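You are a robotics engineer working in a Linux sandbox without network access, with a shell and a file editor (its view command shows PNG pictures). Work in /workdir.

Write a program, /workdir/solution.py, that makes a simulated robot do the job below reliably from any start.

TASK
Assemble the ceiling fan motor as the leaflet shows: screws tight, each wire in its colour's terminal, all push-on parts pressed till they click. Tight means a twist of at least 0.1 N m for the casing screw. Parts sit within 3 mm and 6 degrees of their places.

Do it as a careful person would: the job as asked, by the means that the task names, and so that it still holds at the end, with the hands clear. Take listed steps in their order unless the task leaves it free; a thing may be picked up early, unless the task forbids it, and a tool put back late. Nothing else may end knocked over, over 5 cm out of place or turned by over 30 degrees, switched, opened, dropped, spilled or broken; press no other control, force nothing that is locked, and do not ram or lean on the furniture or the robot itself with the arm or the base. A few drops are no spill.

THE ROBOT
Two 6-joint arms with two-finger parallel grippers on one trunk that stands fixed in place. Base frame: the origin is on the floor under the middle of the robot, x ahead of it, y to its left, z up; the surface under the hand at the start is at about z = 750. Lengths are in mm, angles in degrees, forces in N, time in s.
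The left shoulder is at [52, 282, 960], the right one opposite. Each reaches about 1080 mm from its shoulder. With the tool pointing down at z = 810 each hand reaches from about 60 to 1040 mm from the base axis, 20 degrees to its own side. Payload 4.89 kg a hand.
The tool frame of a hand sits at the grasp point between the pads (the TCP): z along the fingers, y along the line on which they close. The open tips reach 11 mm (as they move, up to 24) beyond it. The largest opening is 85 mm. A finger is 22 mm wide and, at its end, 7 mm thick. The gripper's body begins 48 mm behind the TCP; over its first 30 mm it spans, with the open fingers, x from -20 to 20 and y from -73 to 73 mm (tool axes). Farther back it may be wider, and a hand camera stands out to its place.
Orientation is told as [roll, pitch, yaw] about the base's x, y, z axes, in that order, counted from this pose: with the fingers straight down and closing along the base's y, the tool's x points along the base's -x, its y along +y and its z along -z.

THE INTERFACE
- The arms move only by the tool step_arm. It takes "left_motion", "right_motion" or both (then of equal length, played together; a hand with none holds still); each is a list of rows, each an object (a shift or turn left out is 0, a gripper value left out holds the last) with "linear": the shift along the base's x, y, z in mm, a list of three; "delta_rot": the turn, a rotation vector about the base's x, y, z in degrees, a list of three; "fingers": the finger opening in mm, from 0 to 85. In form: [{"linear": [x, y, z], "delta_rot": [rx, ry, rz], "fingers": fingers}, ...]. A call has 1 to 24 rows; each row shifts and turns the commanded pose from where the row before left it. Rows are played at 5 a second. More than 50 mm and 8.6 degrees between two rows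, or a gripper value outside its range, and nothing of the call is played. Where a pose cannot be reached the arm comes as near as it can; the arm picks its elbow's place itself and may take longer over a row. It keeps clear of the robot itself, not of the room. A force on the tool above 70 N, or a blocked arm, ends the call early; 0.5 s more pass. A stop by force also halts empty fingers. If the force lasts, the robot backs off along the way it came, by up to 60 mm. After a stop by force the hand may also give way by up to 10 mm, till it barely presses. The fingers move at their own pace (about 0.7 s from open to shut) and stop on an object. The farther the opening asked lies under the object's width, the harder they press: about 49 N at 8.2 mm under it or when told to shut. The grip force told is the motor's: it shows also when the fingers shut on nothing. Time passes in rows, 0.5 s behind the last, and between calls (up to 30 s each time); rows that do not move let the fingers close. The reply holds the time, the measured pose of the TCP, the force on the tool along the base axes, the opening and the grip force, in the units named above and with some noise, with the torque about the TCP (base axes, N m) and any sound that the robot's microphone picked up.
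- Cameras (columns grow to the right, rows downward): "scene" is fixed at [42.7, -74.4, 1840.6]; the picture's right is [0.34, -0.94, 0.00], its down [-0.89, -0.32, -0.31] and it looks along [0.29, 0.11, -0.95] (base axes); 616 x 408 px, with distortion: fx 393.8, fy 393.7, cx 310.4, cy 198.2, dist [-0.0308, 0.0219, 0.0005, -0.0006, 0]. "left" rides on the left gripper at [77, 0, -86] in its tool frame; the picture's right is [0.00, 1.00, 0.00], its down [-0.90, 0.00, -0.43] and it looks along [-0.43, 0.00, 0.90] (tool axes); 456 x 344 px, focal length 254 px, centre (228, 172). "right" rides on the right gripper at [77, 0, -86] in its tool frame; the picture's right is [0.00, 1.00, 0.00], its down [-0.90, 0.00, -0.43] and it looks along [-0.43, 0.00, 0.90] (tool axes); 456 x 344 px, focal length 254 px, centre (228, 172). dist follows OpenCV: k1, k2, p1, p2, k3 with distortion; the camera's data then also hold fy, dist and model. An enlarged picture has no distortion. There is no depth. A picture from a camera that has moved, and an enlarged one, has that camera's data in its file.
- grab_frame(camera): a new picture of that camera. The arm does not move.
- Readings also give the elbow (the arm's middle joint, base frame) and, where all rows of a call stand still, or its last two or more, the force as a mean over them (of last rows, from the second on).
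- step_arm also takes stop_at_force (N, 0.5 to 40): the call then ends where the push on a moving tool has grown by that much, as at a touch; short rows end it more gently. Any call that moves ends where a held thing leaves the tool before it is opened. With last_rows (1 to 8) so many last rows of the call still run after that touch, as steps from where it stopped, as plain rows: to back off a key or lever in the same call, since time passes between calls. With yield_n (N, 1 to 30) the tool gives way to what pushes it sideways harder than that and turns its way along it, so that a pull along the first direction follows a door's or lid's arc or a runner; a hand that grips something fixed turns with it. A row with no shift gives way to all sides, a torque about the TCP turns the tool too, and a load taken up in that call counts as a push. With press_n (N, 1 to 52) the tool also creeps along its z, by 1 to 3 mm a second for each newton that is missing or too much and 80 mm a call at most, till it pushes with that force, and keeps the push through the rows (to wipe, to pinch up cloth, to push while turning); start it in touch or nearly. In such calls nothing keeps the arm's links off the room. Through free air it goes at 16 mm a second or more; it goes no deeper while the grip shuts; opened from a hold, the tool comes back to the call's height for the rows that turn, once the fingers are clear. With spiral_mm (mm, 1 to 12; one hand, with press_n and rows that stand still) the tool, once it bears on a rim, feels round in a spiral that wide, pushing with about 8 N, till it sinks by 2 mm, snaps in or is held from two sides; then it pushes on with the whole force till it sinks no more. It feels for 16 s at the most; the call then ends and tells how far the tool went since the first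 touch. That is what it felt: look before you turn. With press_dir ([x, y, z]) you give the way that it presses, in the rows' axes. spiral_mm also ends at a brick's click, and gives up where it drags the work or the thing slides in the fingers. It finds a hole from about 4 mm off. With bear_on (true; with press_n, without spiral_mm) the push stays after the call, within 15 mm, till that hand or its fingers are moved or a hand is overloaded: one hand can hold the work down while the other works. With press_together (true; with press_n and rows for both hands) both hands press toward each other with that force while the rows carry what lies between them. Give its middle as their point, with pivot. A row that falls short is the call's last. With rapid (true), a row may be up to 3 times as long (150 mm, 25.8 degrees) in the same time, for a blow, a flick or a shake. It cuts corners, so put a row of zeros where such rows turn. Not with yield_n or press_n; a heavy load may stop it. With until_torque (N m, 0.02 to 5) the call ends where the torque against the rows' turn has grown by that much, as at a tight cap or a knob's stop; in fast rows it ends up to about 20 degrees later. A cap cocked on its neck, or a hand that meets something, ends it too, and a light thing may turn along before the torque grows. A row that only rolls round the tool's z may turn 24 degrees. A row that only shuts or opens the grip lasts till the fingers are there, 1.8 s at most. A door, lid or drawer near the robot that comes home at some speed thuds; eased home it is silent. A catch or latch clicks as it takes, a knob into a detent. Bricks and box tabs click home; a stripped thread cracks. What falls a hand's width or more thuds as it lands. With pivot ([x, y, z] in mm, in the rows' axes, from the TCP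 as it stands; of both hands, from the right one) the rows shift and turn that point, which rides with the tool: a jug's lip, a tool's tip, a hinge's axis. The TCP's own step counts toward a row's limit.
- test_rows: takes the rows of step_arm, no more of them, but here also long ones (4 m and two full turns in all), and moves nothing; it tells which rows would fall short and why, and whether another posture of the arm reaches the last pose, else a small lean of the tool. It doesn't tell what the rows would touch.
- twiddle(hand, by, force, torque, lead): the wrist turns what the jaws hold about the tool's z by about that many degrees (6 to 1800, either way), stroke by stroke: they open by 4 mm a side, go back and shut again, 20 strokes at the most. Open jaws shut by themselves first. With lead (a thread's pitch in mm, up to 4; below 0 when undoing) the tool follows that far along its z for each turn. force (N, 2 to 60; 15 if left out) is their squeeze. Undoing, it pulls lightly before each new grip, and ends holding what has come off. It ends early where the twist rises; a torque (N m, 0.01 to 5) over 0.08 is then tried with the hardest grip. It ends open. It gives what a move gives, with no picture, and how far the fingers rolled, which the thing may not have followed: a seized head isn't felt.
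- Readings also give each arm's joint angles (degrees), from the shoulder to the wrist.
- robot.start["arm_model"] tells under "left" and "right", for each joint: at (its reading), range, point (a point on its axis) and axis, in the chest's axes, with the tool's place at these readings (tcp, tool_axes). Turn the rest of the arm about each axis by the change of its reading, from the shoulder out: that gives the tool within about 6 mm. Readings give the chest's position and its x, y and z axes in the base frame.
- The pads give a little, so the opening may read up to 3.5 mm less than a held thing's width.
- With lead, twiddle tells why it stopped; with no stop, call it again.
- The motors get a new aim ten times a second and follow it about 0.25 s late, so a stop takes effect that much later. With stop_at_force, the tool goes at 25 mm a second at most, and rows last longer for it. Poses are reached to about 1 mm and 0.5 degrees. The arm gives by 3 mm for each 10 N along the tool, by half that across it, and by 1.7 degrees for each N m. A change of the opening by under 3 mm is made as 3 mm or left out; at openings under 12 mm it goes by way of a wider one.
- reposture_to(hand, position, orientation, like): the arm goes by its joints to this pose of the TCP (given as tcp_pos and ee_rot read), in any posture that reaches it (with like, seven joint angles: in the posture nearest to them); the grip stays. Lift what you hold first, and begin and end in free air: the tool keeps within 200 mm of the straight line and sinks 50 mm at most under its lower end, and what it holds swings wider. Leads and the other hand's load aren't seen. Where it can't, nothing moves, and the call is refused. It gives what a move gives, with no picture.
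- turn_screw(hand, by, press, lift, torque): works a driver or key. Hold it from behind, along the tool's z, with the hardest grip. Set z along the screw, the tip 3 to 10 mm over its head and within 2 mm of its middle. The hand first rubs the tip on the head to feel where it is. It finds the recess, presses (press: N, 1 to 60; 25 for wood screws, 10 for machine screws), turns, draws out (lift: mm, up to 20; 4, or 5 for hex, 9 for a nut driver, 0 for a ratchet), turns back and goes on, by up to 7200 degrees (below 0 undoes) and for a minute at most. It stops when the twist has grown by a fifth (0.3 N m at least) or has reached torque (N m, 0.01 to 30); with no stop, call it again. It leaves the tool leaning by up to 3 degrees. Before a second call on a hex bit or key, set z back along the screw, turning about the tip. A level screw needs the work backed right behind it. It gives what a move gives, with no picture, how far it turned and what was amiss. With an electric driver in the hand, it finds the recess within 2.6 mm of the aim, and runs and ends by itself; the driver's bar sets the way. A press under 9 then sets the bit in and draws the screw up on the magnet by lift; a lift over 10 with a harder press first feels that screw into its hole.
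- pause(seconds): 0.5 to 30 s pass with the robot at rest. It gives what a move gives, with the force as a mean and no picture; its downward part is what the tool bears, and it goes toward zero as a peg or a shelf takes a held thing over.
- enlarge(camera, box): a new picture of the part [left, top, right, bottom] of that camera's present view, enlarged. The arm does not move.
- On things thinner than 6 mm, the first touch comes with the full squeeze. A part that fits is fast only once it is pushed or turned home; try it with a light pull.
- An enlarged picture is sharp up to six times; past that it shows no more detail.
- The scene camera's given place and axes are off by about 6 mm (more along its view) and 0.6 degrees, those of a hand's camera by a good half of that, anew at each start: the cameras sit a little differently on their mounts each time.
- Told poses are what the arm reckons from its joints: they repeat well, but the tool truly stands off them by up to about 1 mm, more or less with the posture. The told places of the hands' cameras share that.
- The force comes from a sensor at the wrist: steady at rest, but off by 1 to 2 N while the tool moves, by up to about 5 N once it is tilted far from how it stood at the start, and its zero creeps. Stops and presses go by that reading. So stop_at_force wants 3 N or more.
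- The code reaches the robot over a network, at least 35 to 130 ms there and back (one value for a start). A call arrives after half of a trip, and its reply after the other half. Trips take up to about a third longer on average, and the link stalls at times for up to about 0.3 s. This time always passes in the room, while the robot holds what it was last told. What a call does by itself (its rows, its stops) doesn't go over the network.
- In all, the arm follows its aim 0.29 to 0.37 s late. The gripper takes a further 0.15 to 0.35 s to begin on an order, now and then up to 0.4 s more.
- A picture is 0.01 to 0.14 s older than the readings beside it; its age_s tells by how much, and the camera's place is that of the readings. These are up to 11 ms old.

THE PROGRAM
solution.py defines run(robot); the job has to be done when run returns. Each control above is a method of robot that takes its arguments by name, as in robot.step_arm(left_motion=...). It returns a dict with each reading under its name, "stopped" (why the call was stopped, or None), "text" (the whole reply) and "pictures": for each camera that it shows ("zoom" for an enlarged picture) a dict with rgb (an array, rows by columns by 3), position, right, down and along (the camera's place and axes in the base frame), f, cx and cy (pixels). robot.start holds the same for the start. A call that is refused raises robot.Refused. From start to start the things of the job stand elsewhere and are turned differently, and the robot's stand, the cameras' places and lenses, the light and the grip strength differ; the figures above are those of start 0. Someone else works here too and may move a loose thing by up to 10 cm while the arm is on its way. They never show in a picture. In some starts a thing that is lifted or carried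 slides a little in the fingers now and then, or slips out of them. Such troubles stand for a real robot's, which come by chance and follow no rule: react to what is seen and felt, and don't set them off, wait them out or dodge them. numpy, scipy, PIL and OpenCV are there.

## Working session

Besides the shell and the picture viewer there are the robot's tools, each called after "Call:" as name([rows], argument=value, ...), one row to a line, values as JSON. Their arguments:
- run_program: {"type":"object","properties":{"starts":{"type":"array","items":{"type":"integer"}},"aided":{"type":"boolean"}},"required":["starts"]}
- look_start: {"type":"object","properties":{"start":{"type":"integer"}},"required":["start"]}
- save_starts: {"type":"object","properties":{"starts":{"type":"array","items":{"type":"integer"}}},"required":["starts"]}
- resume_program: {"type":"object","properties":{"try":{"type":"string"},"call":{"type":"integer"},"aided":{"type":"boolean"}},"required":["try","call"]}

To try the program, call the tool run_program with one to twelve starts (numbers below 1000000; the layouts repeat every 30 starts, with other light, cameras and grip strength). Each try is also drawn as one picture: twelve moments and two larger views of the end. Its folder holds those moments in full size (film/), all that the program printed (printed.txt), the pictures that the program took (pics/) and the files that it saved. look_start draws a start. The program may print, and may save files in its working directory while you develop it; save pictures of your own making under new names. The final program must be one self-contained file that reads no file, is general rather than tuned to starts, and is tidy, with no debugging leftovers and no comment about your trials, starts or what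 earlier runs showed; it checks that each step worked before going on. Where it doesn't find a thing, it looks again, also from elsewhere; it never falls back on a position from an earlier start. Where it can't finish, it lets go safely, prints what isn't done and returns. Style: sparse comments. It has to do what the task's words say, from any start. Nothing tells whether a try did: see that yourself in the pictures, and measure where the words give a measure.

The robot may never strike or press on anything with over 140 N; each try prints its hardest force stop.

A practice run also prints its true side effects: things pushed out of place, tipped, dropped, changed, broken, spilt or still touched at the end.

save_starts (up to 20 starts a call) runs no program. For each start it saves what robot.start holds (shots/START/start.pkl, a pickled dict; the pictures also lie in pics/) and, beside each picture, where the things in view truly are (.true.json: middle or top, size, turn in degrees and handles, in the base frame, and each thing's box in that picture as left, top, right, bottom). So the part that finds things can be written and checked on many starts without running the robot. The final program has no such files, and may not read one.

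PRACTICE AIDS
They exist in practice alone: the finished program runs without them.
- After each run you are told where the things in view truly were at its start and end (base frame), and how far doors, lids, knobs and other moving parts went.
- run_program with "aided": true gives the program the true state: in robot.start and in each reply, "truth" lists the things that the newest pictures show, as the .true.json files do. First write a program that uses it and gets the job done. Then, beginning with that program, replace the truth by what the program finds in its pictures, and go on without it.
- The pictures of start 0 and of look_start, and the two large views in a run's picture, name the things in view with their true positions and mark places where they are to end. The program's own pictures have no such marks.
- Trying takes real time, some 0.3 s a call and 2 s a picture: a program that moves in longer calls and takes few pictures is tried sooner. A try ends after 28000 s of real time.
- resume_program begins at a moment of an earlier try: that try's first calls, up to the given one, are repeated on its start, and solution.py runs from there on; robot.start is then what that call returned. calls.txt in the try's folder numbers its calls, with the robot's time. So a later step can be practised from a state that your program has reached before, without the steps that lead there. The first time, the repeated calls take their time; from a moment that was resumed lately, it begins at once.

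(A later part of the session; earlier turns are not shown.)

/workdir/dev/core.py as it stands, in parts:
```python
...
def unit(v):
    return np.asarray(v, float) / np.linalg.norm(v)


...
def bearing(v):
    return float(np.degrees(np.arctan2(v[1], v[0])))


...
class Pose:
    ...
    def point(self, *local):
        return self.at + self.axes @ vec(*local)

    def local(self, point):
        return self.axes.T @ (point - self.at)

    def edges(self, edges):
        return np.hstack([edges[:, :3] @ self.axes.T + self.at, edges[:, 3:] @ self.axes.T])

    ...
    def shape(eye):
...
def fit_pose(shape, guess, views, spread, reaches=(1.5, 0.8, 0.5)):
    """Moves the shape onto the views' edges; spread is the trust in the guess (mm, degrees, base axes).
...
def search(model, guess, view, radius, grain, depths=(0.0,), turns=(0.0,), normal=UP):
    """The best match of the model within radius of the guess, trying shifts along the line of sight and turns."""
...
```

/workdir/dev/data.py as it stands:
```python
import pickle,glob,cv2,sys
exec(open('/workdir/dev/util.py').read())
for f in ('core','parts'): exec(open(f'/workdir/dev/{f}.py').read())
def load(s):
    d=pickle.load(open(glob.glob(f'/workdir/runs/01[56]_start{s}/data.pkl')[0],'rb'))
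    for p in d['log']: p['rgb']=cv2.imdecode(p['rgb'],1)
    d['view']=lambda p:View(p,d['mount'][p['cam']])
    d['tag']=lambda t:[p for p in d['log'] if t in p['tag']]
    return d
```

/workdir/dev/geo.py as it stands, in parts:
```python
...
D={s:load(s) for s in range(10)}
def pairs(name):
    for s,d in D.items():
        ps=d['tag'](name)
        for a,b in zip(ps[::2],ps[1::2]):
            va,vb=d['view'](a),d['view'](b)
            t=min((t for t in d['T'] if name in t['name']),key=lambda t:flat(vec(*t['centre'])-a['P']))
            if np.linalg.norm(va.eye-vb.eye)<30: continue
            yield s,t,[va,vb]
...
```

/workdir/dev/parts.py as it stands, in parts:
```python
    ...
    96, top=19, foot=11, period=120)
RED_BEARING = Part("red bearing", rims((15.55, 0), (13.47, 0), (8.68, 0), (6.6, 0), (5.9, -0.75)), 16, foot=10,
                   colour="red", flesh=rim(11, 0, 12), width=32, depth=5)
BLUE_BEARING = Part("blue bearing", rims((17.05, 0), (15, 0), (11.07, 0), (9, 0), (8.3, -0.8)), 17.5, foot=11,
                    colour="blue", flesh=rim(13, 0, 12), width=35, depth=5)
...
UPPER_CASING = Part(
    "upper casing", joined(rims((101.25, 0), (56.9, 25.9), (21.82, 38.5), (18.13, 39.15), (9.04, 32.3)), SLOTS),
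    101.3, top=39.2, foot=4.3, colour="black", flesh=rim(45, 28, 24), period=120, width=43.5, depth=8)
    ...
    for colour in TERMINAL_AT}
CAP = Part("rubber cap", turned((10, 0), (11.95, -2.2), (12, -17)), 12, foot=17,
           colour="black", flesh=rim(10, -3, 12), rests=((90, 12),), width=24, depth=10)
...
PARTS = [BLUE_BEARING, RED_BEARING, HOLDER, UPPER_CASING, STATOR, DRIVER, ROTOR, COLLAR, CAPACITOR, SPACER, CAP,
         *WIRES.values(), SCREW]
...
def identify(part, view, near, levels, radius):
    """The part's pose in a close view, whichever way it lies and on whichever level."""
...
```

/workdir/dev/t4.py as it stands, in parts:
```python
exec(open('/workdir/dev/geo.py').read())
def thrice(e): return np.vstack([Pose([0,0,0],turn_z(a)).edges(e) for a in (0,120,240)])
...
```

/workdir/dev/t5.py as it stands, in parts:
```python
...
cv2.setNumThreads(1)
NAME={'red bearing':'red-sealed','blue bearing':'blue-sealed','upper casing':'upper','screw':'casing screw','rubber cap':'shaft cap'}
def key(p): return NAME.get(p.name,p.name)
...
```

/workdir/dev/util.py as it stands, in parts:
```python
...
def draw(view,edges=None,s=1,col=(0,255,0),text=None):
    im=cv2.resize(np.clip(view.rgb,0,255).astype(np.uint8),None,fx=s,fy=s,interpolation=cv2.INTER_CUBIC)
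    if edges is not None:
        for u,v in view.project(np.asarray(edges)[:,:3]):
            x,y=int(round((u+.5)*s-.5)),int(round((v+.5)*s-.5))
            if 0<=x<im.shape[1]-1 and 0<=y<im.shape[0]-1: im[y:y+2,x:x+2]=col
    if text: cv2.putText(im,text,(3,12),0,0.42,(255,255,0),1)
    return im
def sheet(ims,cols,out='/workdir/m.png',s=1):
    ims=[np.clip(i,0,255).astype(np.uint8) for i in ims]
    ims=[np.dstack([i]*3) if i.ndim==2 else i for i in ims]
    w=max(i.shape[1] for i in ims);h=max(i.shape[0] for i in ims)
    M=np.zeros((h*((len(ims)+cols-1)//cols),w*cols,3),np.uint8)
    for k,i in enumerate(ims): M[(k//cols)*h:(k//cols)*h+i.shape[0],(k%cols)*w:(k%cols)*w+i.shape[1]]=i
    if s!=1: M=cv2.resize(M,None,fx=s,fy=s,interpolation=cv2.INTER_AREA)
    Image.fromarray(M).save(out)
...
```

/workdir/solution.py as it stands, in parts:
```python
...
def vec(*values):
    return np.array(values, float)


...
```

View /workdir/m.png

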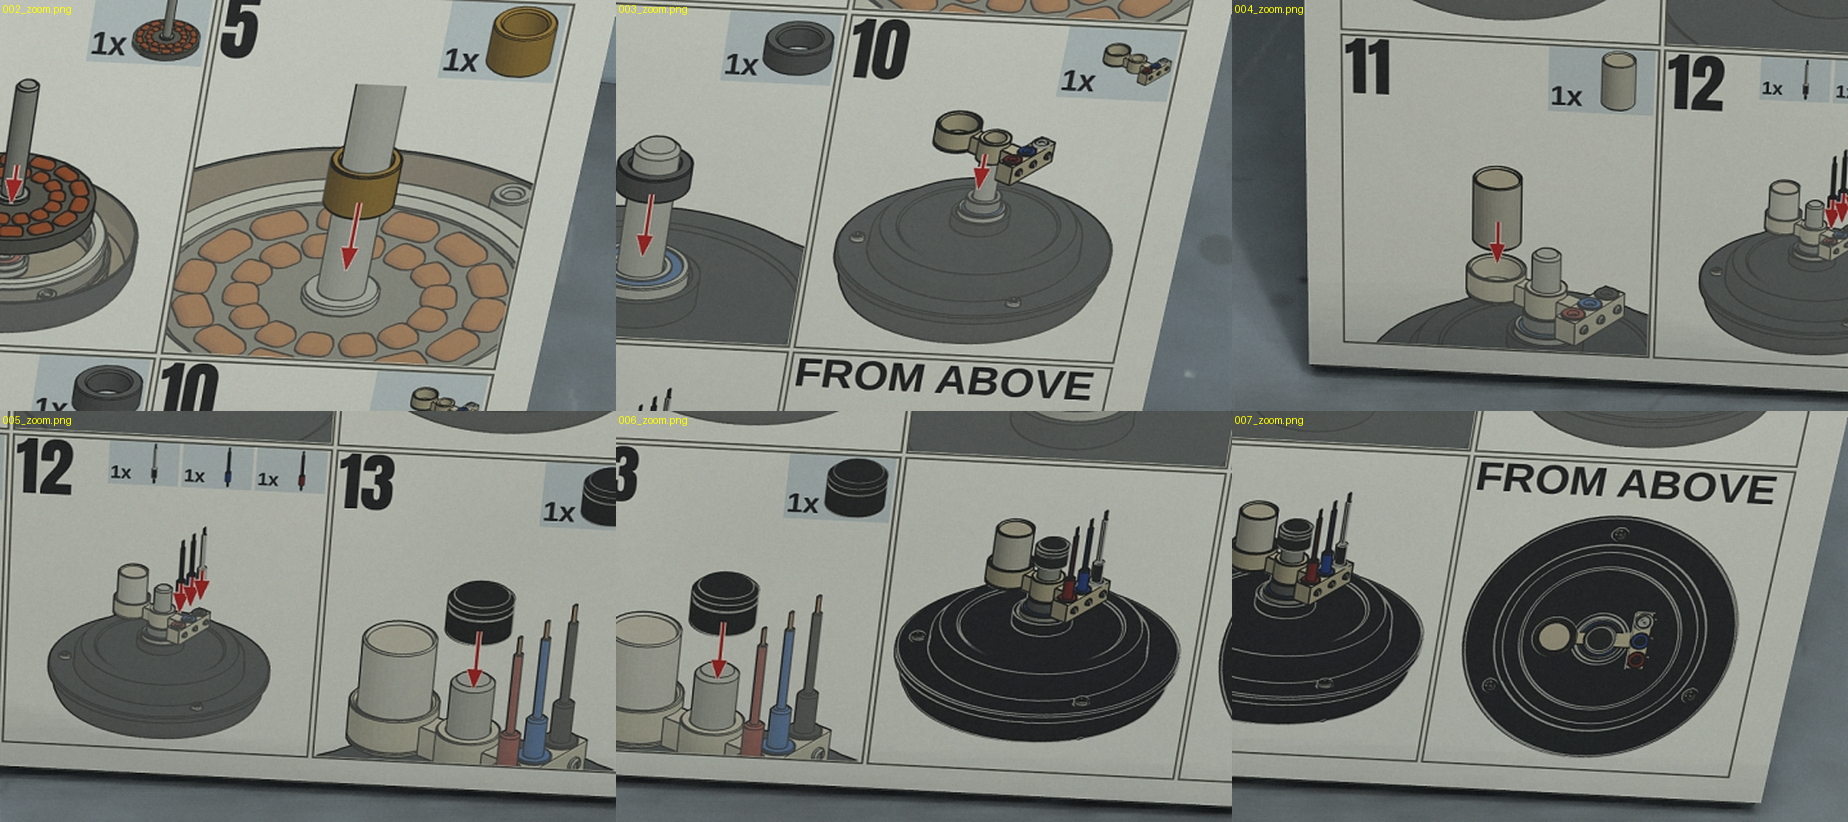

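```bash
cd /workdir; python3 - <<'E'
s=open('dev/parts.py').read()
s+='''

def pin_down(part, guess, views, radius=5.0, play=2.0):
    """The part's pose from two views and a guess that is good to radius (mm) and play (degrees); and the fit's quality."""
    normal, moment = np.zeros((3, 3)), np.zeros(3)
    for view in views:
        sight = unit(search(part, guess, view, radius, 0.3 + part.extent / 110)[0].at - view.eye)
        across = np.eye(3) - np.outer(sight, sight)
        normal, moment = normal + across, moment + across @ view.eye
    crossing = np.linalg.solve(normal + 1e-3 * np.eye(3), moment + 1e-3 * guess.at)
    spin = play if part.period or guess.tilt > 5 else 0.01
    reaches = np.array([2.0, 1.2, 0.7, 0.5]) * (0.6 + part.extent / 70)
    return fit_pose(part.shape, Pose(crossing, guess.axes), views, (2, 2, 3, play, play, spin), reaches)
'''
open('dev/parts.py','w').write(s)
E
cat > dev/t6.py <<'E'
exec(open('/workdir/dev/geo.py').read())
import time
cv2.setNumThreads(1)
NAME={'red bearing':'red-sealed','blue bearing':'blue-sealed','upper casing':'upper','screw':'casing screw','rubber cap':'shaft cap'}
def key(p): return NAME.get(p.name,p.name)
rng=np.random.default_rng(0)
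for part in PARTS:
    if not any(a in part.name for a in sys.argv[1:]): continue
    print(part.name); ims=[]
    for s,t,views in pairs(key(part)):
        t0=time.time(); b=D[s]['seats']['left'][2]-11
        near=vec(*t['centre'])+np.append(rng.normal(0,3,2),0)
        pose,sc=identify(part,views[0],near,(b-12,b,b+8),12); t1=time.time()
        p,sh=pin_down(part,pose,views,play=8 if pose.tilt>5 else 2)
        mid=p.point(0,0,(part.top-part.foot)/2)
        print(f"  s{s} score {sc:.2f} share {sh:.2f} d{(mid-t['centre']).round(1)} moved{(p.at-pose.at).round(1)} tilt {pose.tilt:.0f}->{p.tilt:.1f} ({t['tilt']}) brg {bearing(pose.axis):.0f}->{bearing(p.axis):.0f} yaw {p.yaw:.1f} ({t['yaw']}) {t1-t0:.1f}s {time.time()-t1:.1f}s",flush=True)
        ims+=[draw(v,p.edges(part.shape(p.local(v.eye))),text=f'{s}') for v in views]
    if ims: sheet(ims,6,f'/tmp/{part.name.replace(" ","_")}.png',0.7)
E
(python3 dev/t6.py bearing rotor collar spacer cap > /tmp/a.txt 2>&1 & python3 dev/t6.py holder screw wire stator upper > /tmp/b.txt 2>&1; wait); cat /tmp/a.txt /tmp/b.txt
```

```text
blue bearing
  s0 score 0.98 share 0.92 d[0.1 0.2 0.9] moved[ 0.1 -0.1  0.3] tilt 0->0.5 (0) brg 0->-8 yaw 0.0 (-90.0) 0.0s 0.0s
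  s1 score 0.98 share 0.94 d[-0.3 -0.3 -0.2] moved[-0.1  0.1 -0.7] tilt 0->0.6 (0) brg 0->172 yaw -0.0 (-90.0) 0.0s 0.0s
  s2 score 0.98 share 0.93 d[ 0.2 -0.1 -0.4] moved[ 0.3  0.  -0.6] tilt 0->0.1 (0) brg 0->163 yaw -0.0 (-90.0) 0.0s 0.0s
  s3 score 0.98 share 0.97 d[-0.3  0.  -0.6] moved[-0.1  0.2 -0.6] tilt 0->0.4 (0) brg 0->0 yaw 0.0 (-90.0) 0.0s 0.0s
  s4 score 0.98 share 0.97 d[ 0.1 -0.2 -0.6] moved[ 0.1 -0.3 -0.7] tilt 0->0.2 (0) brg 0->-169 yaw -0.0 (-90.0) 0.0s 0.0s
  s5 score 0.98 share 0.97 d[-0.1  0.7  0.6] moved[ 0.4 -0.2 -0.4] tilt 0->0.6 (0) brg 0->12 yaw 0.0 (-90.0) 0.0s 0.0s
  s6 score 0.98 share 0.93 d[ 0.8  0.1 -0.1] moved[0.  0.1 0. ] tilt 0->0.2 (0) brg 0->179 yaw -0.0 (-90.0) 0.0s 0.0s
  s7 score 0.98 share 0.96 d[-0.1  0.5 -0.9] moved[ 0.4  0.3 -1.4] tilt 0->0.2 (0) brg 0->11 yaw 0.0 (-90.0) 0.0s 0.0s
  s9 score 0.98 share 0.96 d[-0.1  0.2  0.2] moved[-0.2 -0.3 -0.2] tilt 0->0.4 (0) brg 0->-14 yaw 0.0 (-90.0) 0.0s 0.0s
red bearing
  s0 score 0.97 share 0.97 d[ 0.4  0.2 -0.5] moved[ 0.3  0.3 -0.6] tilt 0->0.6 (0) brg 0->-163 yaw -0.0 (-90.0) 0.0s 0.0s
  s1 score 0.98 share 0.91 d[-0.4 -0.1 -0.4] moved[ 0.2 -0.1 -0.4] tilt 0->0.2 (0) brg 0->-143 yaw -0.0 (-90.0) 0.0s 0.0s
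  s2 score 0.98 share 0.94 d[ 0.3 -0.1 -1. ] moved[ 0.1 -0.  -0.7] tilt 0->0.3 (0) brg 0->-175 yaw -0.0 (-90.0) 0.0s 0.0s
  s3 score 0.98 share 0.96 d[-0.3  0.  -0.7] moved[ 0.3  0.2 -0.2] tilt 0->0.5 (0) brg 0->-1 yaw 0.0 (-90.0) 0.0s 0.0s
  s4 score 0.98 share 0.97 d[ 0.1 -0.1 -0.7] moved[ 0.3  0.2 -0.3] tilt 0->0.2 (0) brg 0->-8 yaw -0.0 (-90.0) 0.0s 0.0s
  s5 score 0.98 share 0.95 d[-0.1  0.5 -0.3] moved[ 0.4 -0.1 -0.8] tilt 0->0.2 (0) brg 0->40 yaw 0.0 (-90.0) 0.0s 0.0s
  s6 score 0.98 share 0.94 d[ 0.5  0.1 -0.1] moved[0.2 0.1 0.5] tilt 0->0.2 (0) brg 0->-2 yaw 0.0 (-90.0) 0.0s 0.0s
  s7 score 0.97 share 0.69 d[-0.2  0.6 -0.9] moved[ 0.1  0.7 -0.9] tilt 0->0.6 (0) brg 0->-18 yaw 0.0 (-90.0) 0.0s 0.0s
  s9 score 0.98 share 0.94 d[-0.4  0.2 -0.1] moved[0.3 0.2 0. ] tilt 0->0.8 (0) brg 0->2 yaw 0.0 (-90.0) 0.0s 0.0s
rotor
  s0 score 0.97 share 0.85 d[ 0.1 -0.1  0.1] moved[-0.2  0.3  0.8] tilt 0->0.2 (0) brg 0->24 yaw 0.0 (-90.0) 0.1s 0.0s
  s1 score 0.97 share 0.86 d[-0.2  0.3 -0.5] moved[-0.6  0.3  0.3] tilt 0->0.2 (0) brg 0->179 yaw -0.0 (-90.0) 0.1s 0.0s
  s2 score 0.97 share 0.87 d[-0.  -0.  -0.8] moved[-0.1 -0.1  0.2] tilt 0->0.2 (0) brg 0->163 yaw -0.0 (-90.0) 0.1s 0.0s
  s3 score 0.97 share 0.86 d[ 0.4  0.1 -0.8] moved[-0.5  0.8  0.5] tilt 0->0.2 (0) brg 0->157 yaw 0.0 (-90.0) 0.1s 0.0s
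  s4 score 0.98 share 0.89 d[-0.1 -0.1 -1.4] moved[-0.6  0.7 -0.3] tilt 0->0.3 (0) brg 0->180 yaw -0.0 (-90.0) 0.1s 0.0s
  s5 score 0.97 share 0.87 d[-0.5  1.2 -1.6] moved[ 0.1 -0.2 -1.3] tilt 0->0.2 (0) brg 0->-7 yaw 0.0 (-90.0) 0.1s 0.0s
  s6 score 0.97 share 0.88 d[ 0.8  0.  -0.2] moved[0.2 0.5 1.1] tilt 0->0.1 (0) brg 0->90 yaw 0.0 (-90.0) 0.1s 0.0s
  s7 score 0.97 share 0.89 d[ 0.3  0.6 -1.7] moved[-0.2 -0.1 -0.9] tilt 0->0.1 (0) brg 0->151 yaw -0.0 (-90.0) 0.1s 0.0s
  s8 score 0.97 share 0.87 d[-0.2  0.5 -2. ] moved[ 0.6  0.  -1.5] tilt 0->0.1 (0) brg 0->-45 yaw 0.0 (-90.0) 0.1s 0.0s
  s9 score 0.97 share 0.87 d[ 0.2  0.4 -0.6] moved[0.2 0.8 0.3] tilt 0->0.2 (0) brg 0->164 yaw -0.0 (-90.0) 0.1s 0.0s
stop collar
  s0 score 0.97 share 0.69 d[ 0.1  0.2 -0.2] moved[0.  0.1 3.7] tilt 0->2.2 (0) brg 0->-74 yaw -0.0 (-90.0) 0.0s 0.0s
  s1 score 0.96 share 0.85 d[0.8 0.3 0.5] moved[-0.   0.   4.5] tilt 0->0.5 (0) brg 0->-170 yaw -0.0 (-90.0) 0.0s 0.0s
  s2 score 0.97 share 0.78 d[ 0.1 -0.  -0.1] moved[-0.2  0.1  4.2] tilt 0->1.3 (0) brg 0->-65 yaw -0.0 (-90.0) 0.0s 0.0s
  s3 score 0.97 share 0.86 d[ 0.1  0.2 -1. ] moved[-0.1  0.4  3.5] tilt 0->1.9 (0) brg 0->-74 yaw -0.0 (-90.0) 0.0s 0.0s
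  s4 score 0.97 share 0.88 d[ 0.3  0.1 -0.7] moved[-0.1  0.2  3.7] tilt 0->1.2 (0) brg 0->-98 yaw -0.0 (-90.0) 0.0s 0.0s
  s5 score 0.97 share 0.86 d[0.1 0.7 0.3] moved[-0.1  0.   3.8] tilt 0->0.2 (0) brg 0->-21 yaw -0.0 (-90.0) 0.0s 0.0s
  s6 score 0.96 share 0.76 d[ 0.3  0.  -1.1] moved[0.1 0.1 3.5] tilt 0->0.7 (0) brg 0->77 yaw -0.0 (-90.0) 0.0s 0.0s
  s7 score 0.96 share 0.85 d[ 0.3 -0.1 -0.4] moved[-0.3  0.   3.6] tilt 0->0.7 (0) brg 0->-77 yaw -0.0 (-90.0) 0.0s 0.0s
  s8 score 0.96 share 0.88 d[ 0.1 -0.4  0.8] moved[0.  0.3 4.5] tilt 0->0.7 (0) brg 0->-27 yaw 0.0 (-90.0) 0.0s 0.0s
  s9 score 0.96 share 0.83 d[ 0.2  0.3 -0.2] moved[-0.2  0.2 -0.1] tilt 0->0.5 (0) brg 0->-86 yaw -0.0 (-90.0) 0.0s 0.0s
capacitor
  s0 score 0.92 share 0.93 d[-0.1 -0.1  0.9] moved[-0.2 -0.2  0.3] tilt 90->90.5 (90) brg -25->-25 yaw -25.8 (-116.0) 0.9s 0.0s
  s2 score 0.93 share 0.94 d[ 0.1  0.1 -0.4] moved[-0.   0.2 -0.6] tilt 90->90.9 (90) brg -93->-93 yaw -91.2 (-100.0) 0.9s 0.0s
  s3 score 0.91 share 0.97 d[ 0.2  0.2 -0.5] moved[ 0.3  0.1 -0.5] tilt 90->90.7 (90) brg -12->-12 yaw -10.7 (-26.0) 0.9s 0.0s
  s4 score 0.89 share 0.87 d[-0.3  0.2  0.3] moved[-0.5  0.1  0.2] tilt 90->89.0 (90) brg -155->-155 yaw -152.4 (-153.0) 0.9s 0.0s
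  s5 score 0.92 share 0.86 d[-0.   0.1 -1.3] moved[-0.3  0.3 -1.3] tilt 90->90.7 (90) brg -61->-61 yaw -61.9 (-151.0) 0.9s 0.0s
  s6 score 0.94 share 0.96 d[ 0.7  0.2 -0.5] moved[-0.3 -0.2 -0.4] tilt 90->90.7 (90) brg -70->-70 yaw -72.2 (20.0) 0.9s 0.0s
  s7 score 0.91 share 0.83 d[-0.3 -0.3 -0.9] moved[-0.1  0.1 -0.4] tilt 90->91.0 (90) brg -150->-150 yaw -147.6 (120.0) 0.9s 0.0s
  s8 score 0.91 share 0.83 d[-0.   0.9 -1.6] moved[-0.1  0.2  1.6] tilt 90->90.6 (90) brg -65->-65 yaw -63.7 (-106.0) 0.9s 0.0s
  s9 score 0.89 share 0.90 d[0.4 0.4 0.7] moved[-0.3  0.5  0.3] tilt 90->89.1 (90) brg -170->-169 yaw -166.4 (-99.0) 0.9s 0.0s
spacer
  s0 score 0.95 share 0.92 d[ 0.3 -0.   0.4] moved[-0.4 -0.  -0.2] tilt 0->0.6 (0) brg 0->19 yaw -0.0 (114.0) 0.5s 0.0s
  s1 score 0.97 share 0.95 d[0.6 0.3 1.2] moved[ 0.1 -0.   0.7] tilt 0->0.6 (0) brg 0->10 yaw -0.0 (-170.0) 0.5s 0.0s
  s2 score 0.97 share 0.96 d[-0.2 -0.1  0.4] moved[-0.3  0.   0.2] tilt 0->0.9 (0) brg 0->-3 yaw 0.0 (28.0) 0.5s 0.0s
  s3 score 0.96 share 0.79 d[-0.1  0.4 -0.9] moved[-0.1  0.6 -0.8] tilt 0->0.6 (0) brg 0->9 yaw -0.0 (174.0) 0.5s 0.0s
  s4 score 0.97 share 0.97 d[-0.2  0.   0.4] moved[-0.3  0.2  0.3] tilt 0->0.8 (0) brg 0->-11 yaw -0.0 (-177.0) 0.5s 0.0s
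  s5 score 0.92 share 0.93 d[-0.3  0.7  0.9] moved[-0.3  0.4 -0. ] tilt 0->0.9 (0) brg 0->20 yaw 0.0 (14.0) 0.5s 0.0s
  s6 score 0.98 share 0.98 d[ 0.2  0.2 -0.3] moved[-0.4 -0.1  3.8] tilt 0->1.1 (0) brg 0->4 yaw 0.0 (-35.0) 0.5s 0.0s
  s7 score 0.85 share 0.92 d[-0.2  0.6 -0.3] moved[-0.2 -0.6  3.2] tilt 0->1.2 (0) brg 0->67 yaw 0.0 (-19.0) 0.5s 0.0s
rubber cap
  s0 score 0.97 share 0.95 d[0.5 0.1 0.4] moved[ 0.  -0.2 -0.1] tilt 0->1.3 (0) brg 0->147 yaw 0.0 (44.0) 0.7s 0.0s
  s1 score 0.96 share 0.91 d[-0.2  0.4  0.2] moved[ 0.2  0.3 -0.3] tilt 0->1.2 (0) brg 0->-151 yaw -0.0 (74.0) 0.7s 0.0s
  s2 score 0.96 share 0.95 d[0.1 0.1 0.2] moved[-0.2 -0.1  0. ] tilt 0->0.8 (0) brg 0->175 yaw 0.0 (-145.0) 0.7s 0.0s
  s3 score 0.96 share 0.95 d[0.5 0.3 0.3] moved[0.1 0.1 0.3] tilt 0->0.9 (0) brg 0->158 yaw 0.0 (170.0) 0.7s 0.0s
  s4 score 0.96 share 0.97 d[-0.4  0.2  0.1] moved[-0.2  0.2 -0. ] tilt 0->0.7 (0) brg 0->170 yaw 0.0 (-128.0) 0.7s 0.0s
  s5 score 0.96 share 0.76 d[-0.1  1.1 -0.8] moved[0.  0.2 2.2] tilt 0->2.1 (0) brg 0->-129 yaw -0.0 (-49.0) 0.7s 0.0s
  s6 score 0.97 share 0.96 d[ 1.  -0.2  0. ] moved[-0.2 -0.1  0.1] tilt 0->1.2 (0) brg 0->139 yaw 0.0 (33.0) 0.7s 0.0s
  s7 score 0.97 share 0.97 d[ 0.3  0.7 -0.9] moved[ 0.1  0.1 -1.4] tilt 0->0.3 (0) brg 0->-121 yaw -0.0 (-33.0) 0.7s 0.0s
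  s8 score 0.97 share 0.96 d[ 0.1  0.5 -1.1] moved[-0.3  0.2  2. ] tilt 0->1.3 (0) brg 0->-134 yaw -0.0 (8.0) 0.7s 0.0s
  s9 score 0.97 share 0.69 d[0.5 0.5 0.8] moved[-0.  -0.2  0.4] tilt 0->2.5 (0) brg 0->-130 yaw -0.0 (-20.0) 0.7s 0.0s
terminal holder
  s0 score 0.80 share 0.77 d[-4.5 -4.  -0.3] moved[-0.  -0.4 -0.4] tilt 0->0.3 (0) brg 0->-103 yaw -52.0 (-142.0) 1.2s 0.0s
  s1 score 0.77 share 0.80 d[ 5.5 -3.1 -0.1] moved[-0.4 -0.1  3.9] tilt 0->0.9 (0) brg 0->-21 yaw 61.5 (-29.0) 1.3s 0.0s
  s2 score 0.77 share 0.56 d[ 7.  -0.3 -0.4] moved[ 0.5 -0.4 -0.1] tilt 0->0.6 (0) brg 0->-98 yaw 89.8 (-1.0) 1.3s 0.0s
  s3 score 0.79 share 0.80 d[ 4.8 -5.3 -1.2] moved[0.2 0.6 3.4] tilt 0->0.3 (0) brg 0->-48 yaw 43.0 (-47.0) 1.3s 0.0s
  s4 score 0.88 share 0.84 d[ 0.9 -7.1 -1.7] moved[-0.  -0.5 -1.4] tilt 0->0.5 (0) brg 0->-119 yaw 12.0 (-78.0) 1.3s 0.0s
  s5 score 0.88 share 0.82 d[ 0.4 -6.4 -1.5] moved[ 0.3 -0.   2. ] tilt 0->0.8 (0) brg 0->-33 yaw 12.3 (-78.0) 1.3s 0.0s
  s6 score 0.87 share 0.86 d[ 1.6 -6.9 -0.5] moved[-0.1  0.3  4.1] tilt 0->0.4 (0) brg 0->-74 yaw 11.9 (-78.0) 1.3s 0.0s
  s7 score 0.86 share 0.88 d[-4.   5.3 -1.2] moved[-0.  -0.2  2.9] tilt 0->0.2 (0) brg 0->-8 yaw -142.9 (127.0) 1.3s 0.0s
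  s8 score 0.88 share 0.86 d[ 0.6 -6.9 -1.5] moved[0.3 0.5 2.2] tilt 0->0.4 (0) brg 0->-44 yaw 12.2 (-78.0) 1.3s 0.0s
  s9 score 0.89 share 0.80 d[ 1.  -6.8 -0. ] moved[0.5 0.1 0.1] tilt 0->0.8 (0) brg 0->-7 yaw 12.1 (-78.0) 1.3s 0.0s
upper casing
  s0 score 0.85 share 0.77 d[-0.1 -0.4 -0.3] moved[ 0.7  0.5 -0.2] tilt 0->0.2 (0) brg 0->95 yaw 132.9 (163.0) 1.8s 0.1s
  s1 score 0.84 share 0.88 d[0.1 0.4 0.9] moved[-1.3 -0.7  1.2] tilt 0->0.2 (0) brg 0->154 yaw 150.6 (-179.0) 1.9s 0.0s
  s2 score 0.86 share 0.82 d[ 0.1 -0.1 -1. ] moved[-0.9 -0.6 -0.4] tilt 0->0.2 (0) brg 0->96 yaw 24.8 (-65.0) 1.9s 0.1s
  s3 score 0.85 share 0.88 d[-0.5  0.5 -1. ] moved[ 0.1 -0.  -0.2] tilt 0->0.1 (0) brg 0->149 yaw 36.2 (-174.0) 1.9s 0.1s
  s4 score 0.83 share 0.88 d[-0.3  0.3 -0.2] moved[-0.7 -0.   0.4] tilt 0->0.1 (0) brg 0->-167 yaw 110.2 (20.0) 1.8s 0.0s
  s5 score 0.84 share 0.88 d[-0.8  0.6  0.5] moved[-0.3 -0.4 -3.7] tilt 0->0.2 (0) brg 0->94 yaw 77.2 (107.0) 1.9s 0.1s
  s6 score 0.85 share 0.88 d[-0.1 -0.2 -1.4] moved[ 0.4 -0.1 -0.5] tilt 0->0.3 (0) brg 0->87 yaw 13.6 (164.0) 1.8s 0.0s
  s7 score 0.84 share 0.87 d[ 0.2  0.1 -0.2] moved[-0.4  0.6  0.1] tilt 0->0.1 (0) brg 0->-158 yaw -170.9 (-21.0) 1.9s 0.1s
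  s8 score 0.87 share 0.89 d[ 0.  -0.3  0.3] moved[0.4 0.2 0.2] tilt 0->0.1 (0) brg 0->116 yaw 25.0 (-65.0) 1.9s 0.0s
  s9 score 0.83 share 0.87 d[-0.5  0.3 -0.1] moved[-1.  -0.6  0.3] tilt 0->0.1 (0) brg 0->72 yaw 22.2 (172.0) 1.8s 0.1s
stator
  s0 score 0.71 share 0.72 d[ 0.  -0.   0.8] moved[-0.3 -0.1  2.1] tilt 0->0.1 (0) brg 0->3 yaw -0.0 (-177.0) 0.5s 0.1s
  s1 score 0.70 share 0.71 d[-0.2  0.3  0.6] moved[-0.  -0.7 -1.9] tilt 0->0.1 (0) brg 0->-150 yaw -0.0 (-70.0) 0.5s 0.1s
  s2 score 0.71 share 0.71 d[0.2 0.  0.4] moved[-1.2 -0.4  2.3] tilt 0->0.1 (0) brg 0->-163 yaw 0.0 (-70.0) 0.5s 0.1s
  s3 score 0.70 share 0.71 d[0.3 0.1 0.6] moved[-0.4 -0.4  2.7] tilt 0->0.0 (0) brg 0->69 yaw -0.0 (-70.0) 0.5s 0.1s
  s4 score 0.68 share 0.68 d[-0.2  0.   0. ] moved[-0.4 -0.3  1.8] tilt 0->0.1 (0) brg 0->-150 yaw 0.0 (-70.0) 0.5s 0.1s
  s5 score 0.70 share 0.71 d[-0.8  0.3 -0.8] moved[0.4 0.3 0.2] tilt 10->10.7 (11) brg -160->-159 yaw -160.0 (-34.0) 0.5s 0.1s
  s6 score 0.71 share 0.76 d[ 0.8 -0.3  0.7] moved[ 0.4  0.9 -1.2] tilt 0->0.1 (0) brg 0->163 yaw 0.0 (-70.0) 0.5s 0.1s
  s7 score 0.69 share 0.77 d[ 0.3  0.4 -0.6] moved[ 0.5 -0.  -0.2] tilt 10->9.7 (10) brg -153->-152 yaw -152.8 (-6.0) 0.5s 0.1s
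  s8 score 0.59 share 0.74 d[-0.1  0.6 -1.1] moved[-0.1 -0.1  0.2] tilt 0->0.1 (0) brg 0->-73 yaw -0.0 (-70.0) 0.5s 0.1s
  s9 score 0.63 share 0.73 d[0.2 0.3 0.7] moved[-0.7 -1.4  2.3] tilt 0->0.1 (0) brg 0->-128 yaw 0.0 (-70.0) 0.5s 0.1s
screwdriver
  s0 score 0.72 share 0.64 d[ 1.4  0.3 -5.2] moved[ 0.9  0.2 -5.4] tilt 86->85.0 (0) brg -1->-1 yaw -0.6 (180.0) 2.4s 0.1s
  s1 score 0.70 share 0.69 d[ 1.   1.1 -4.6] moved[ 1.3  0.7 -4.7] tilt 86->85.0 (0) brg 0->-1 yaw -0.6 (-180.0) 2.3s 0.1s
  s8 score 0.71 share 0.75 d[ 0.3  1.3 -3.6] moved[ 1.2  0.3 -3.8] tilt 86->85.7 (0) brg 0->-0 yaw -1.4 (-180.0) 2.3s 0.1s
red wire
  s0 score 0.52 share 0.58 d[ 0.4  0.  -7.8] moved[ 0.2  0.2 10.8] tilt 0->0.7 (0) brg 0->-166 yaw -0.0 (-90.0) 1.3s 0.0s
  s1 score 0.54 share 0.60 d[-0.1  0.1  0.8] moved[-0.5 -0.1 -0.6] tilt 0->0.3 (0) brg 0->-144 yaw -0.0 (-90.0) 1.3s 0.0s
  s2 score 0.57 share 0.73 d[-0.2 -0.   0.3] moved[ 0.9 -0.3 -8.7] tilt 0->0.4 (0) brg 0->-169 yaw -0.0 (-90.0) 1.3s 0.0s
  s3 score 0.57 share 0.70 d[0.3 0.2 0.4] moved[ 0.1 -0.6 -8.4] tilt 0->0.2 (0) brg 0->-163 yaw 0.0 (-90.0) 1.3s 0.0s
  s4 score 0.50 share 0.53 d[  1.2   0.  -19.9] moved[ 2.1 -0.4 -0.9] tilt 0->0.5 (0) brg 0->-128 yaw 0.0 (-90.0) 1.3s 0.0s
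  s5 score 0.61 share 0.85 d[-0.3  0.9 -0.3] moved[  0.1  -0.1 -10.1] tilt 0->0.2 (0) brg 0->-149 yaw -0.0 (-90.0) 1.2s 0.0s
  s6 score 0.47 share 0.84 d[ 0.7 -0.1  0.2] moved[ 0.8 -0.1  7.4] tilt 0->0.3 (0) brg 0->-177 yaw -0.0 (-90.0) 1.2s 0.0s
  s7 score 0.57 share 0.58 d[ 0.3  0.7 -0.5] moved[ 0.3 -0.1 -1.8] tilt 0->0.3 (0) brg 0->-178 yaw -0.0 (-90.0) 1.2s 0.0s
  s8 score 0.51 share 0.48 d[ 0.1  0.7 -1.1] moved[0.5 0.5 5.2] tilt 0->0.1 (0) brg 0->-131 yaw -0.0 (-90.0) 1.2s 0.0s
  s9 score 0.57 share 0.72 d[0.3 0.5 0.5] moved[0.3 0.2 3.3] tilt 0->0.4 (0) brg 0->-170 yaw -0.0 (-90.0) 1.2s 0.0s
blue wire
  s0 score 0.60 share 0.60 d[0.4 0.1 0.7] moved[-0.2  0.7 -8.7] tilt 0->0.3 (0) brg 0->136 yaw 0.0 (-90.0) 1.2s 0.0s
  s1 score 0.55 share 0.80 d[-0.3  0.3  1.2] moved[ 0.3  0.7 -8.1] tilt 0->0.2 (0) brg 0->159 yaw -0.0 (-90.0) 1.2s 0.0s
  s2 score 0.55 share 0.63 d[ 0.3  0.  -0.2] moved[ 0.5 -0.2 -9.3] tilt 0->0.2 (0) brg 0->117 yaw 0.0 (-90.0) 1.2s 0.0s
  s3 score 0.67 share 0.80 d[0.4 0.1 1. ] moved[-0.   0.5 -7.8] tilt 0->0.1 (0) brg 0->41 yaw -0.0 (-90.0) 1.2s 0.0s
  s4 score 0.62 share 0.70 d[-0.1  0.1  0.1] moved[ 0.2 -0.4 -8.9] tilt 0->0.1 (0) brg 0->-69 yaw -0.0 (-90.0) 1.2s 0.0s
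  s5 score 0.67 share 0.72 d[-0.4  0.8 -0.1] moved[ 0.2  0.8 -9.9] tilt 0->0.1 (0) brg 0->-124 yaw 0.0 (-90.0) 1.2s 0.0s
  s6 score 0.59 share 0.43 d[1.  0.1 0.1] moved[ 0.6 -0.2 -8.7] tilt 0->0.6 (0) brg 0->6 yaw -0.0 (-90.0) 1.3s 0.0s
  s7 score 0.59 share 0.59 d[0.2 0.7 0.2] moved[ 0.2  0.2 -1. ] tilt 0->0.6 (0) brg 0->175 yaw -0.0 (-90.0) 1.3s 0.0s
  s8 score 0.59 share 0.56 d[ 0.9  0.5 -2.4] moved[  1.7   0.1 -12. ] tilt 0->0.3 (0) brg 0->-10 yaw -0.0 (-90.0) 1.3s 0.0s
  s9 score 0.58 share 0.73 d[0.2 0.4 0.7] moved[ 0.5  0.7 -8.6] tilt 0->0.1 (0) brg 0->62 yaw -0.0 (-90.0) 1.3s 0.0s
black wire
  s0 score 0.54 share 0.68 d[0.  0.  1.6] moved[ 1.5 -0.  -7.8] tilt 0->0.3 (0) brg 0->173 yaw 0.0 (-90.0) 1.3s 0.0s
  s1 score 0.60 share 0.87 d[-0.3  0.3  1.2] moved[ 0.3 -0.  -0.1] tilt 0->0.1 (0) brg 0->-136 yaw 0.0 (-90.0) 1.3s 0.0s
  s2 score 0.60 share 0.79 d[-0.3 -0.1 -0.1] moved[-0.5  0.4 14.9] tilt 0->2.0 (0) brg 0->177 yaw -0.0 (-90.0) 1.3s 0.0s
  s3 score 0.58 share 0.82 d[0.1 0.1 1.4] moved[ 0.3  0.4 -3.4] tilt 0->0.2 (0) brg 0->128 yaw 0.0 (-90.0) 1.3s 0.0s
  s4 score 0.53 share 0.72 d[-0.1 -0.1  0.2] moved[-0.5  0.1 11.3] tilt 0->0.1 (0) brg 0->-70 yaw -0.0 (-90.0) 1.2s 0.0s
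  s5 score 0.62 share 0.69 d[ 0.   0.9 -0.8] moved[  0.4  -0.4 -10.6] tilt 0->0.3 (0) brg 0->12 yaw 0.0 (-90.0) 1.3s 0.0s
  s6 score 0.51 share 0.61 d[ 1.  -0.2 -8.5] moved[ 0.5  0.4 10.8] tilt 0->1.5 (0) brg 0->176 yaw -0.0 (-90.0) 1.3s 0.0s
  s7 score 0.57 share 0.70 d[ 0.3  0.5 -0.3] moved[-0.6 -0.3 -1.6] tilt 0->0.2 (0) brg 0->174 yaw -0.0 (-90.0) 1.2s 0.0s
  s8 score 0.54 share 0.76 d[-0.   0.5 -0.7] moved[0.7 0.5 5.6] tilt 0->0.0 (0) brg 0->-47 yaw -0.0 (-90.0) 1.3s 0.0s
  s9 score 0.58 share 0.80 d[0.1 0.3 1.1] moved[ 0.3 -0.1 -0.1] tilt 0->0.4 (0) brg 0->168 yaw -0.0 (-90.0) 1.3s 0.0s
screw
  s0 score 0.46 share 0.76 d[-0.1  0.9  0. ] moved[ 0.8  0.2 -8.1] tilt 79->80.3 (79) brg 128->128 yaw 126.8 (-107.0) 0.8s 0.0s
  s0 score 0.55 share 0.53 d[-0.1  0.3  0.5] moved[ 0.1 -0.6 -7.6] tilt 79->80.1 (79) brg 174->174 yaw 169.4 (-8.0) 0.8s 0.0s
  s0 score 0.48 share 0.52 d[0.6 0.9 0.1] moved[  0.3  -0.2 -12. ] tilt 79->82.8 (79) brg 145->146 yaw 145.7 (-37.0) 0.8s 0.0s
  s1 score 0.50 share 0.58 d[ 0.6  1.  -3.7] moved[-0.3 -0.2 12.3] tilt 79->78.0 (79) brg 106->108 yaw 107.8 (-127.0) 0.8s 0.0s
  s1 score 0.45 share 0.72 d[0.3 0.3 0. ] moved[-0.3  0.5 12. ] tilt 79->81.3 (79) brg -96->-98 yaw -97.7 (137.0) 0.8s 0.0s
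  s2 score 0.42 share 0.50 d[ 0.1 -0.6 -8.1] moved[-0.5 -0.4  8.2] tilt 79->79.3 (79) brg -85->-87 yaw -86.5 (93.0) 0.7s 0.0s
  s2 score 0.52 share 0.58 d[-0.1  0.4 -5. ] moved[-0.5  0.1 11.3] tilt 79->77.6 (79) brg 169->169 yaw 166.3 (-11.0) 0.8s 0.0s
  s2 score 0.52 share 0.76 d[-0.7 -0.4  0. ] moved[-0.6  0.2 12.3] tilt 79->80.5 (79) brg -153->-153 yaw -152.8 (27.0) 0.7s 0.0s
  s3 score 0.50 share 0.53 d[-0.8  0.9  6. ] moved[ 0.4 -0.5 -9.4] tilt 79->78.3 (79) brg -169->-168 yaw -166.1 (136.0) 0.8s 0.0s
  s3 score 0.52 share 0.60 d[-0.6  1.2 -1.4] moved[ 0.3 -0.3 -8.8] tilt 79->77.6 (79) brg -175->-175 yaw -175.3 (1.0) 0.7s 0.0s
  s3 score 0.42 share 0.40 d[0.5 0.4 9.2] moved[ 0.9 -1.  -2.2] tilt 79->73.9 (79) brg 33->34 yaw 31.2 (159.0) 0.7s 0.0s
  s4 score 0.50 share 0.72 d[-0.   0.7  0.3] moved[-1.2  0.2 12.6] tilt 79->78.9 (79) brg 11->11 yaw 6.9 (-169.0) 0.7s 0.0s
  s4 score 0.45 share 0.59 d[-0.3  0.  -1.1] moved[ 1.  -0.5 -8.7] tilt 79->82.6 (79) brg -136->-133 yaw -134.7 (44.0) 0.8s 0.0s
  s4 score 0.43 share 0.60 d[-0.3 -0.1 -7.6] moved[-0.3  0.8  8.8] tilt 79->83.6 (79) brg -106->-104 yaw -104.6 (76.0) 0.8s 0.0s
  s5 score 0.42 share 0.39 d[-0.4  1.9  7.2] moved[  0.6   0.8 -11.2] tilt 35->35.6 (79) brg -79->-79 yaw -81.2 (155.0) 0.8s 0.0s
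  s5 score 0.40 share 0.52 d[-2.8 -1.5 -3.5] moved[0.3 0.5 5. ] tilt 35->34.7 (72) brg 74->76 yaw 74.0 (180.0) 0.8s 0.0s
  s5 score 0.49 share 0.73 d[-0.2  1.5 -0.4] moved[ 0.5 -0.2 -4.9] tilt 79->80.2 (79) brg 107->107 yaw 104.8 (-127.0) 0.8s 0.0s
  s6 score 0.52 share 0.61 d[ 0.9  1.2 -0.6] moved[  0.9  -0.4 -11.9] tilt 79->82.9 (79) brg 144->144 yaw 142.2 (-93.0) 0.8s 0.0s
  s6 score 0.38 share 0.59 d[-0.9  0.2  1.1] moved[ 0.8 -0.1 -2.3] tilt 79->80.4 (79) brg -120->-117 yaw -118.0 (117.0) 0.8s 0.0s
  s6 score 0.42 share 0.54 d[ 2.4  0.8 -4. ] moved[  0.6  -0.6 -11.4] tilt 79->78.6 (79) brg 117->113 yaw 109.7 (-169.0) 0.8s 0.0s
  s7 score 0.51 share 0.55 d[ 0.4  1.5 -0. ] moved[  0.8   0.  -12. ] tilt 79->80.4 (79) brg 169->171 yaw 168.5 (-65.0) 0.8s 0.0s
  s7 score 0.44 share 0.78 d[-0.  -0.1 -2.1] moved[-0.8  0.4 13.9] tilt 79->80.7 (79) brg -139->-138 yaw -136.4 (96.0) 0.8s 0.0s
  s7 score 0.46 share 0.74 d[-0.2  0.9 -1.2] moved[ 0.8 -0.1 -5.1] tilt 79->80.6 (79) brg 122->121 yaw 119.1 (-114.0) 0.8s 0.0s
  s8 score 0.44 share 0.31 d[10.4  6.  11.8] moved[ 0.9 -0.8 -4.6] tilt 79->80.8 (78) brg -2->-0 yaw -0.3 (162.0) 0.8s 0.0s
  s8 score 0.51 share 0.71 d[-0.4 -0.4 -1.7] moved[0.1 0.1 1.9] tilt 79->75.2 (74) brg -3->-4 yaw -1.1 (175.0) 0.8s 0.0s
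  s8 score 0.47 share 0.55 d[-0.1 -0.3  6.5] moved[ 1.  -1.3 -5.8] tilt 79->75.4 (79) brg 17->17 yaw 21.6 (142.0) 0.8s 0.0s
  s9 score 0.57 share 0.81 d[-0.2  0.  -0.4] moved[0.3 0.2 3.7] tilt 79->80.6 (79) brg -167->-168 yaw -168.0 (-26.0) 0.8s 0.0s
  s9 score 0.51 share 0.52 d[0.3 0.4 6.3] moved[ 0.2 -1.4 -5.6] tilt 79->76.2 (79) brg -6->-6 yaw -9.9 (120.0) 0.8s 0.0s
  s9 score 0.66 share 0.70 d[ 0.2  0.5 -0.1] moved[0.3 0.2 4. ] tilt 35->31.4 (31) brg 52->53 yaw 57.3 (-138.0) 0.8s 0.0s
```

```bash
cd /workdir; python3 - <<'E'
from PIL import Image
im=Image.open('/tmp/screw.png'); print(im.size); im.crop((0,0,im.width,im.height//2)).save('m.png')
E
```

```text
(1915, 2408)
```

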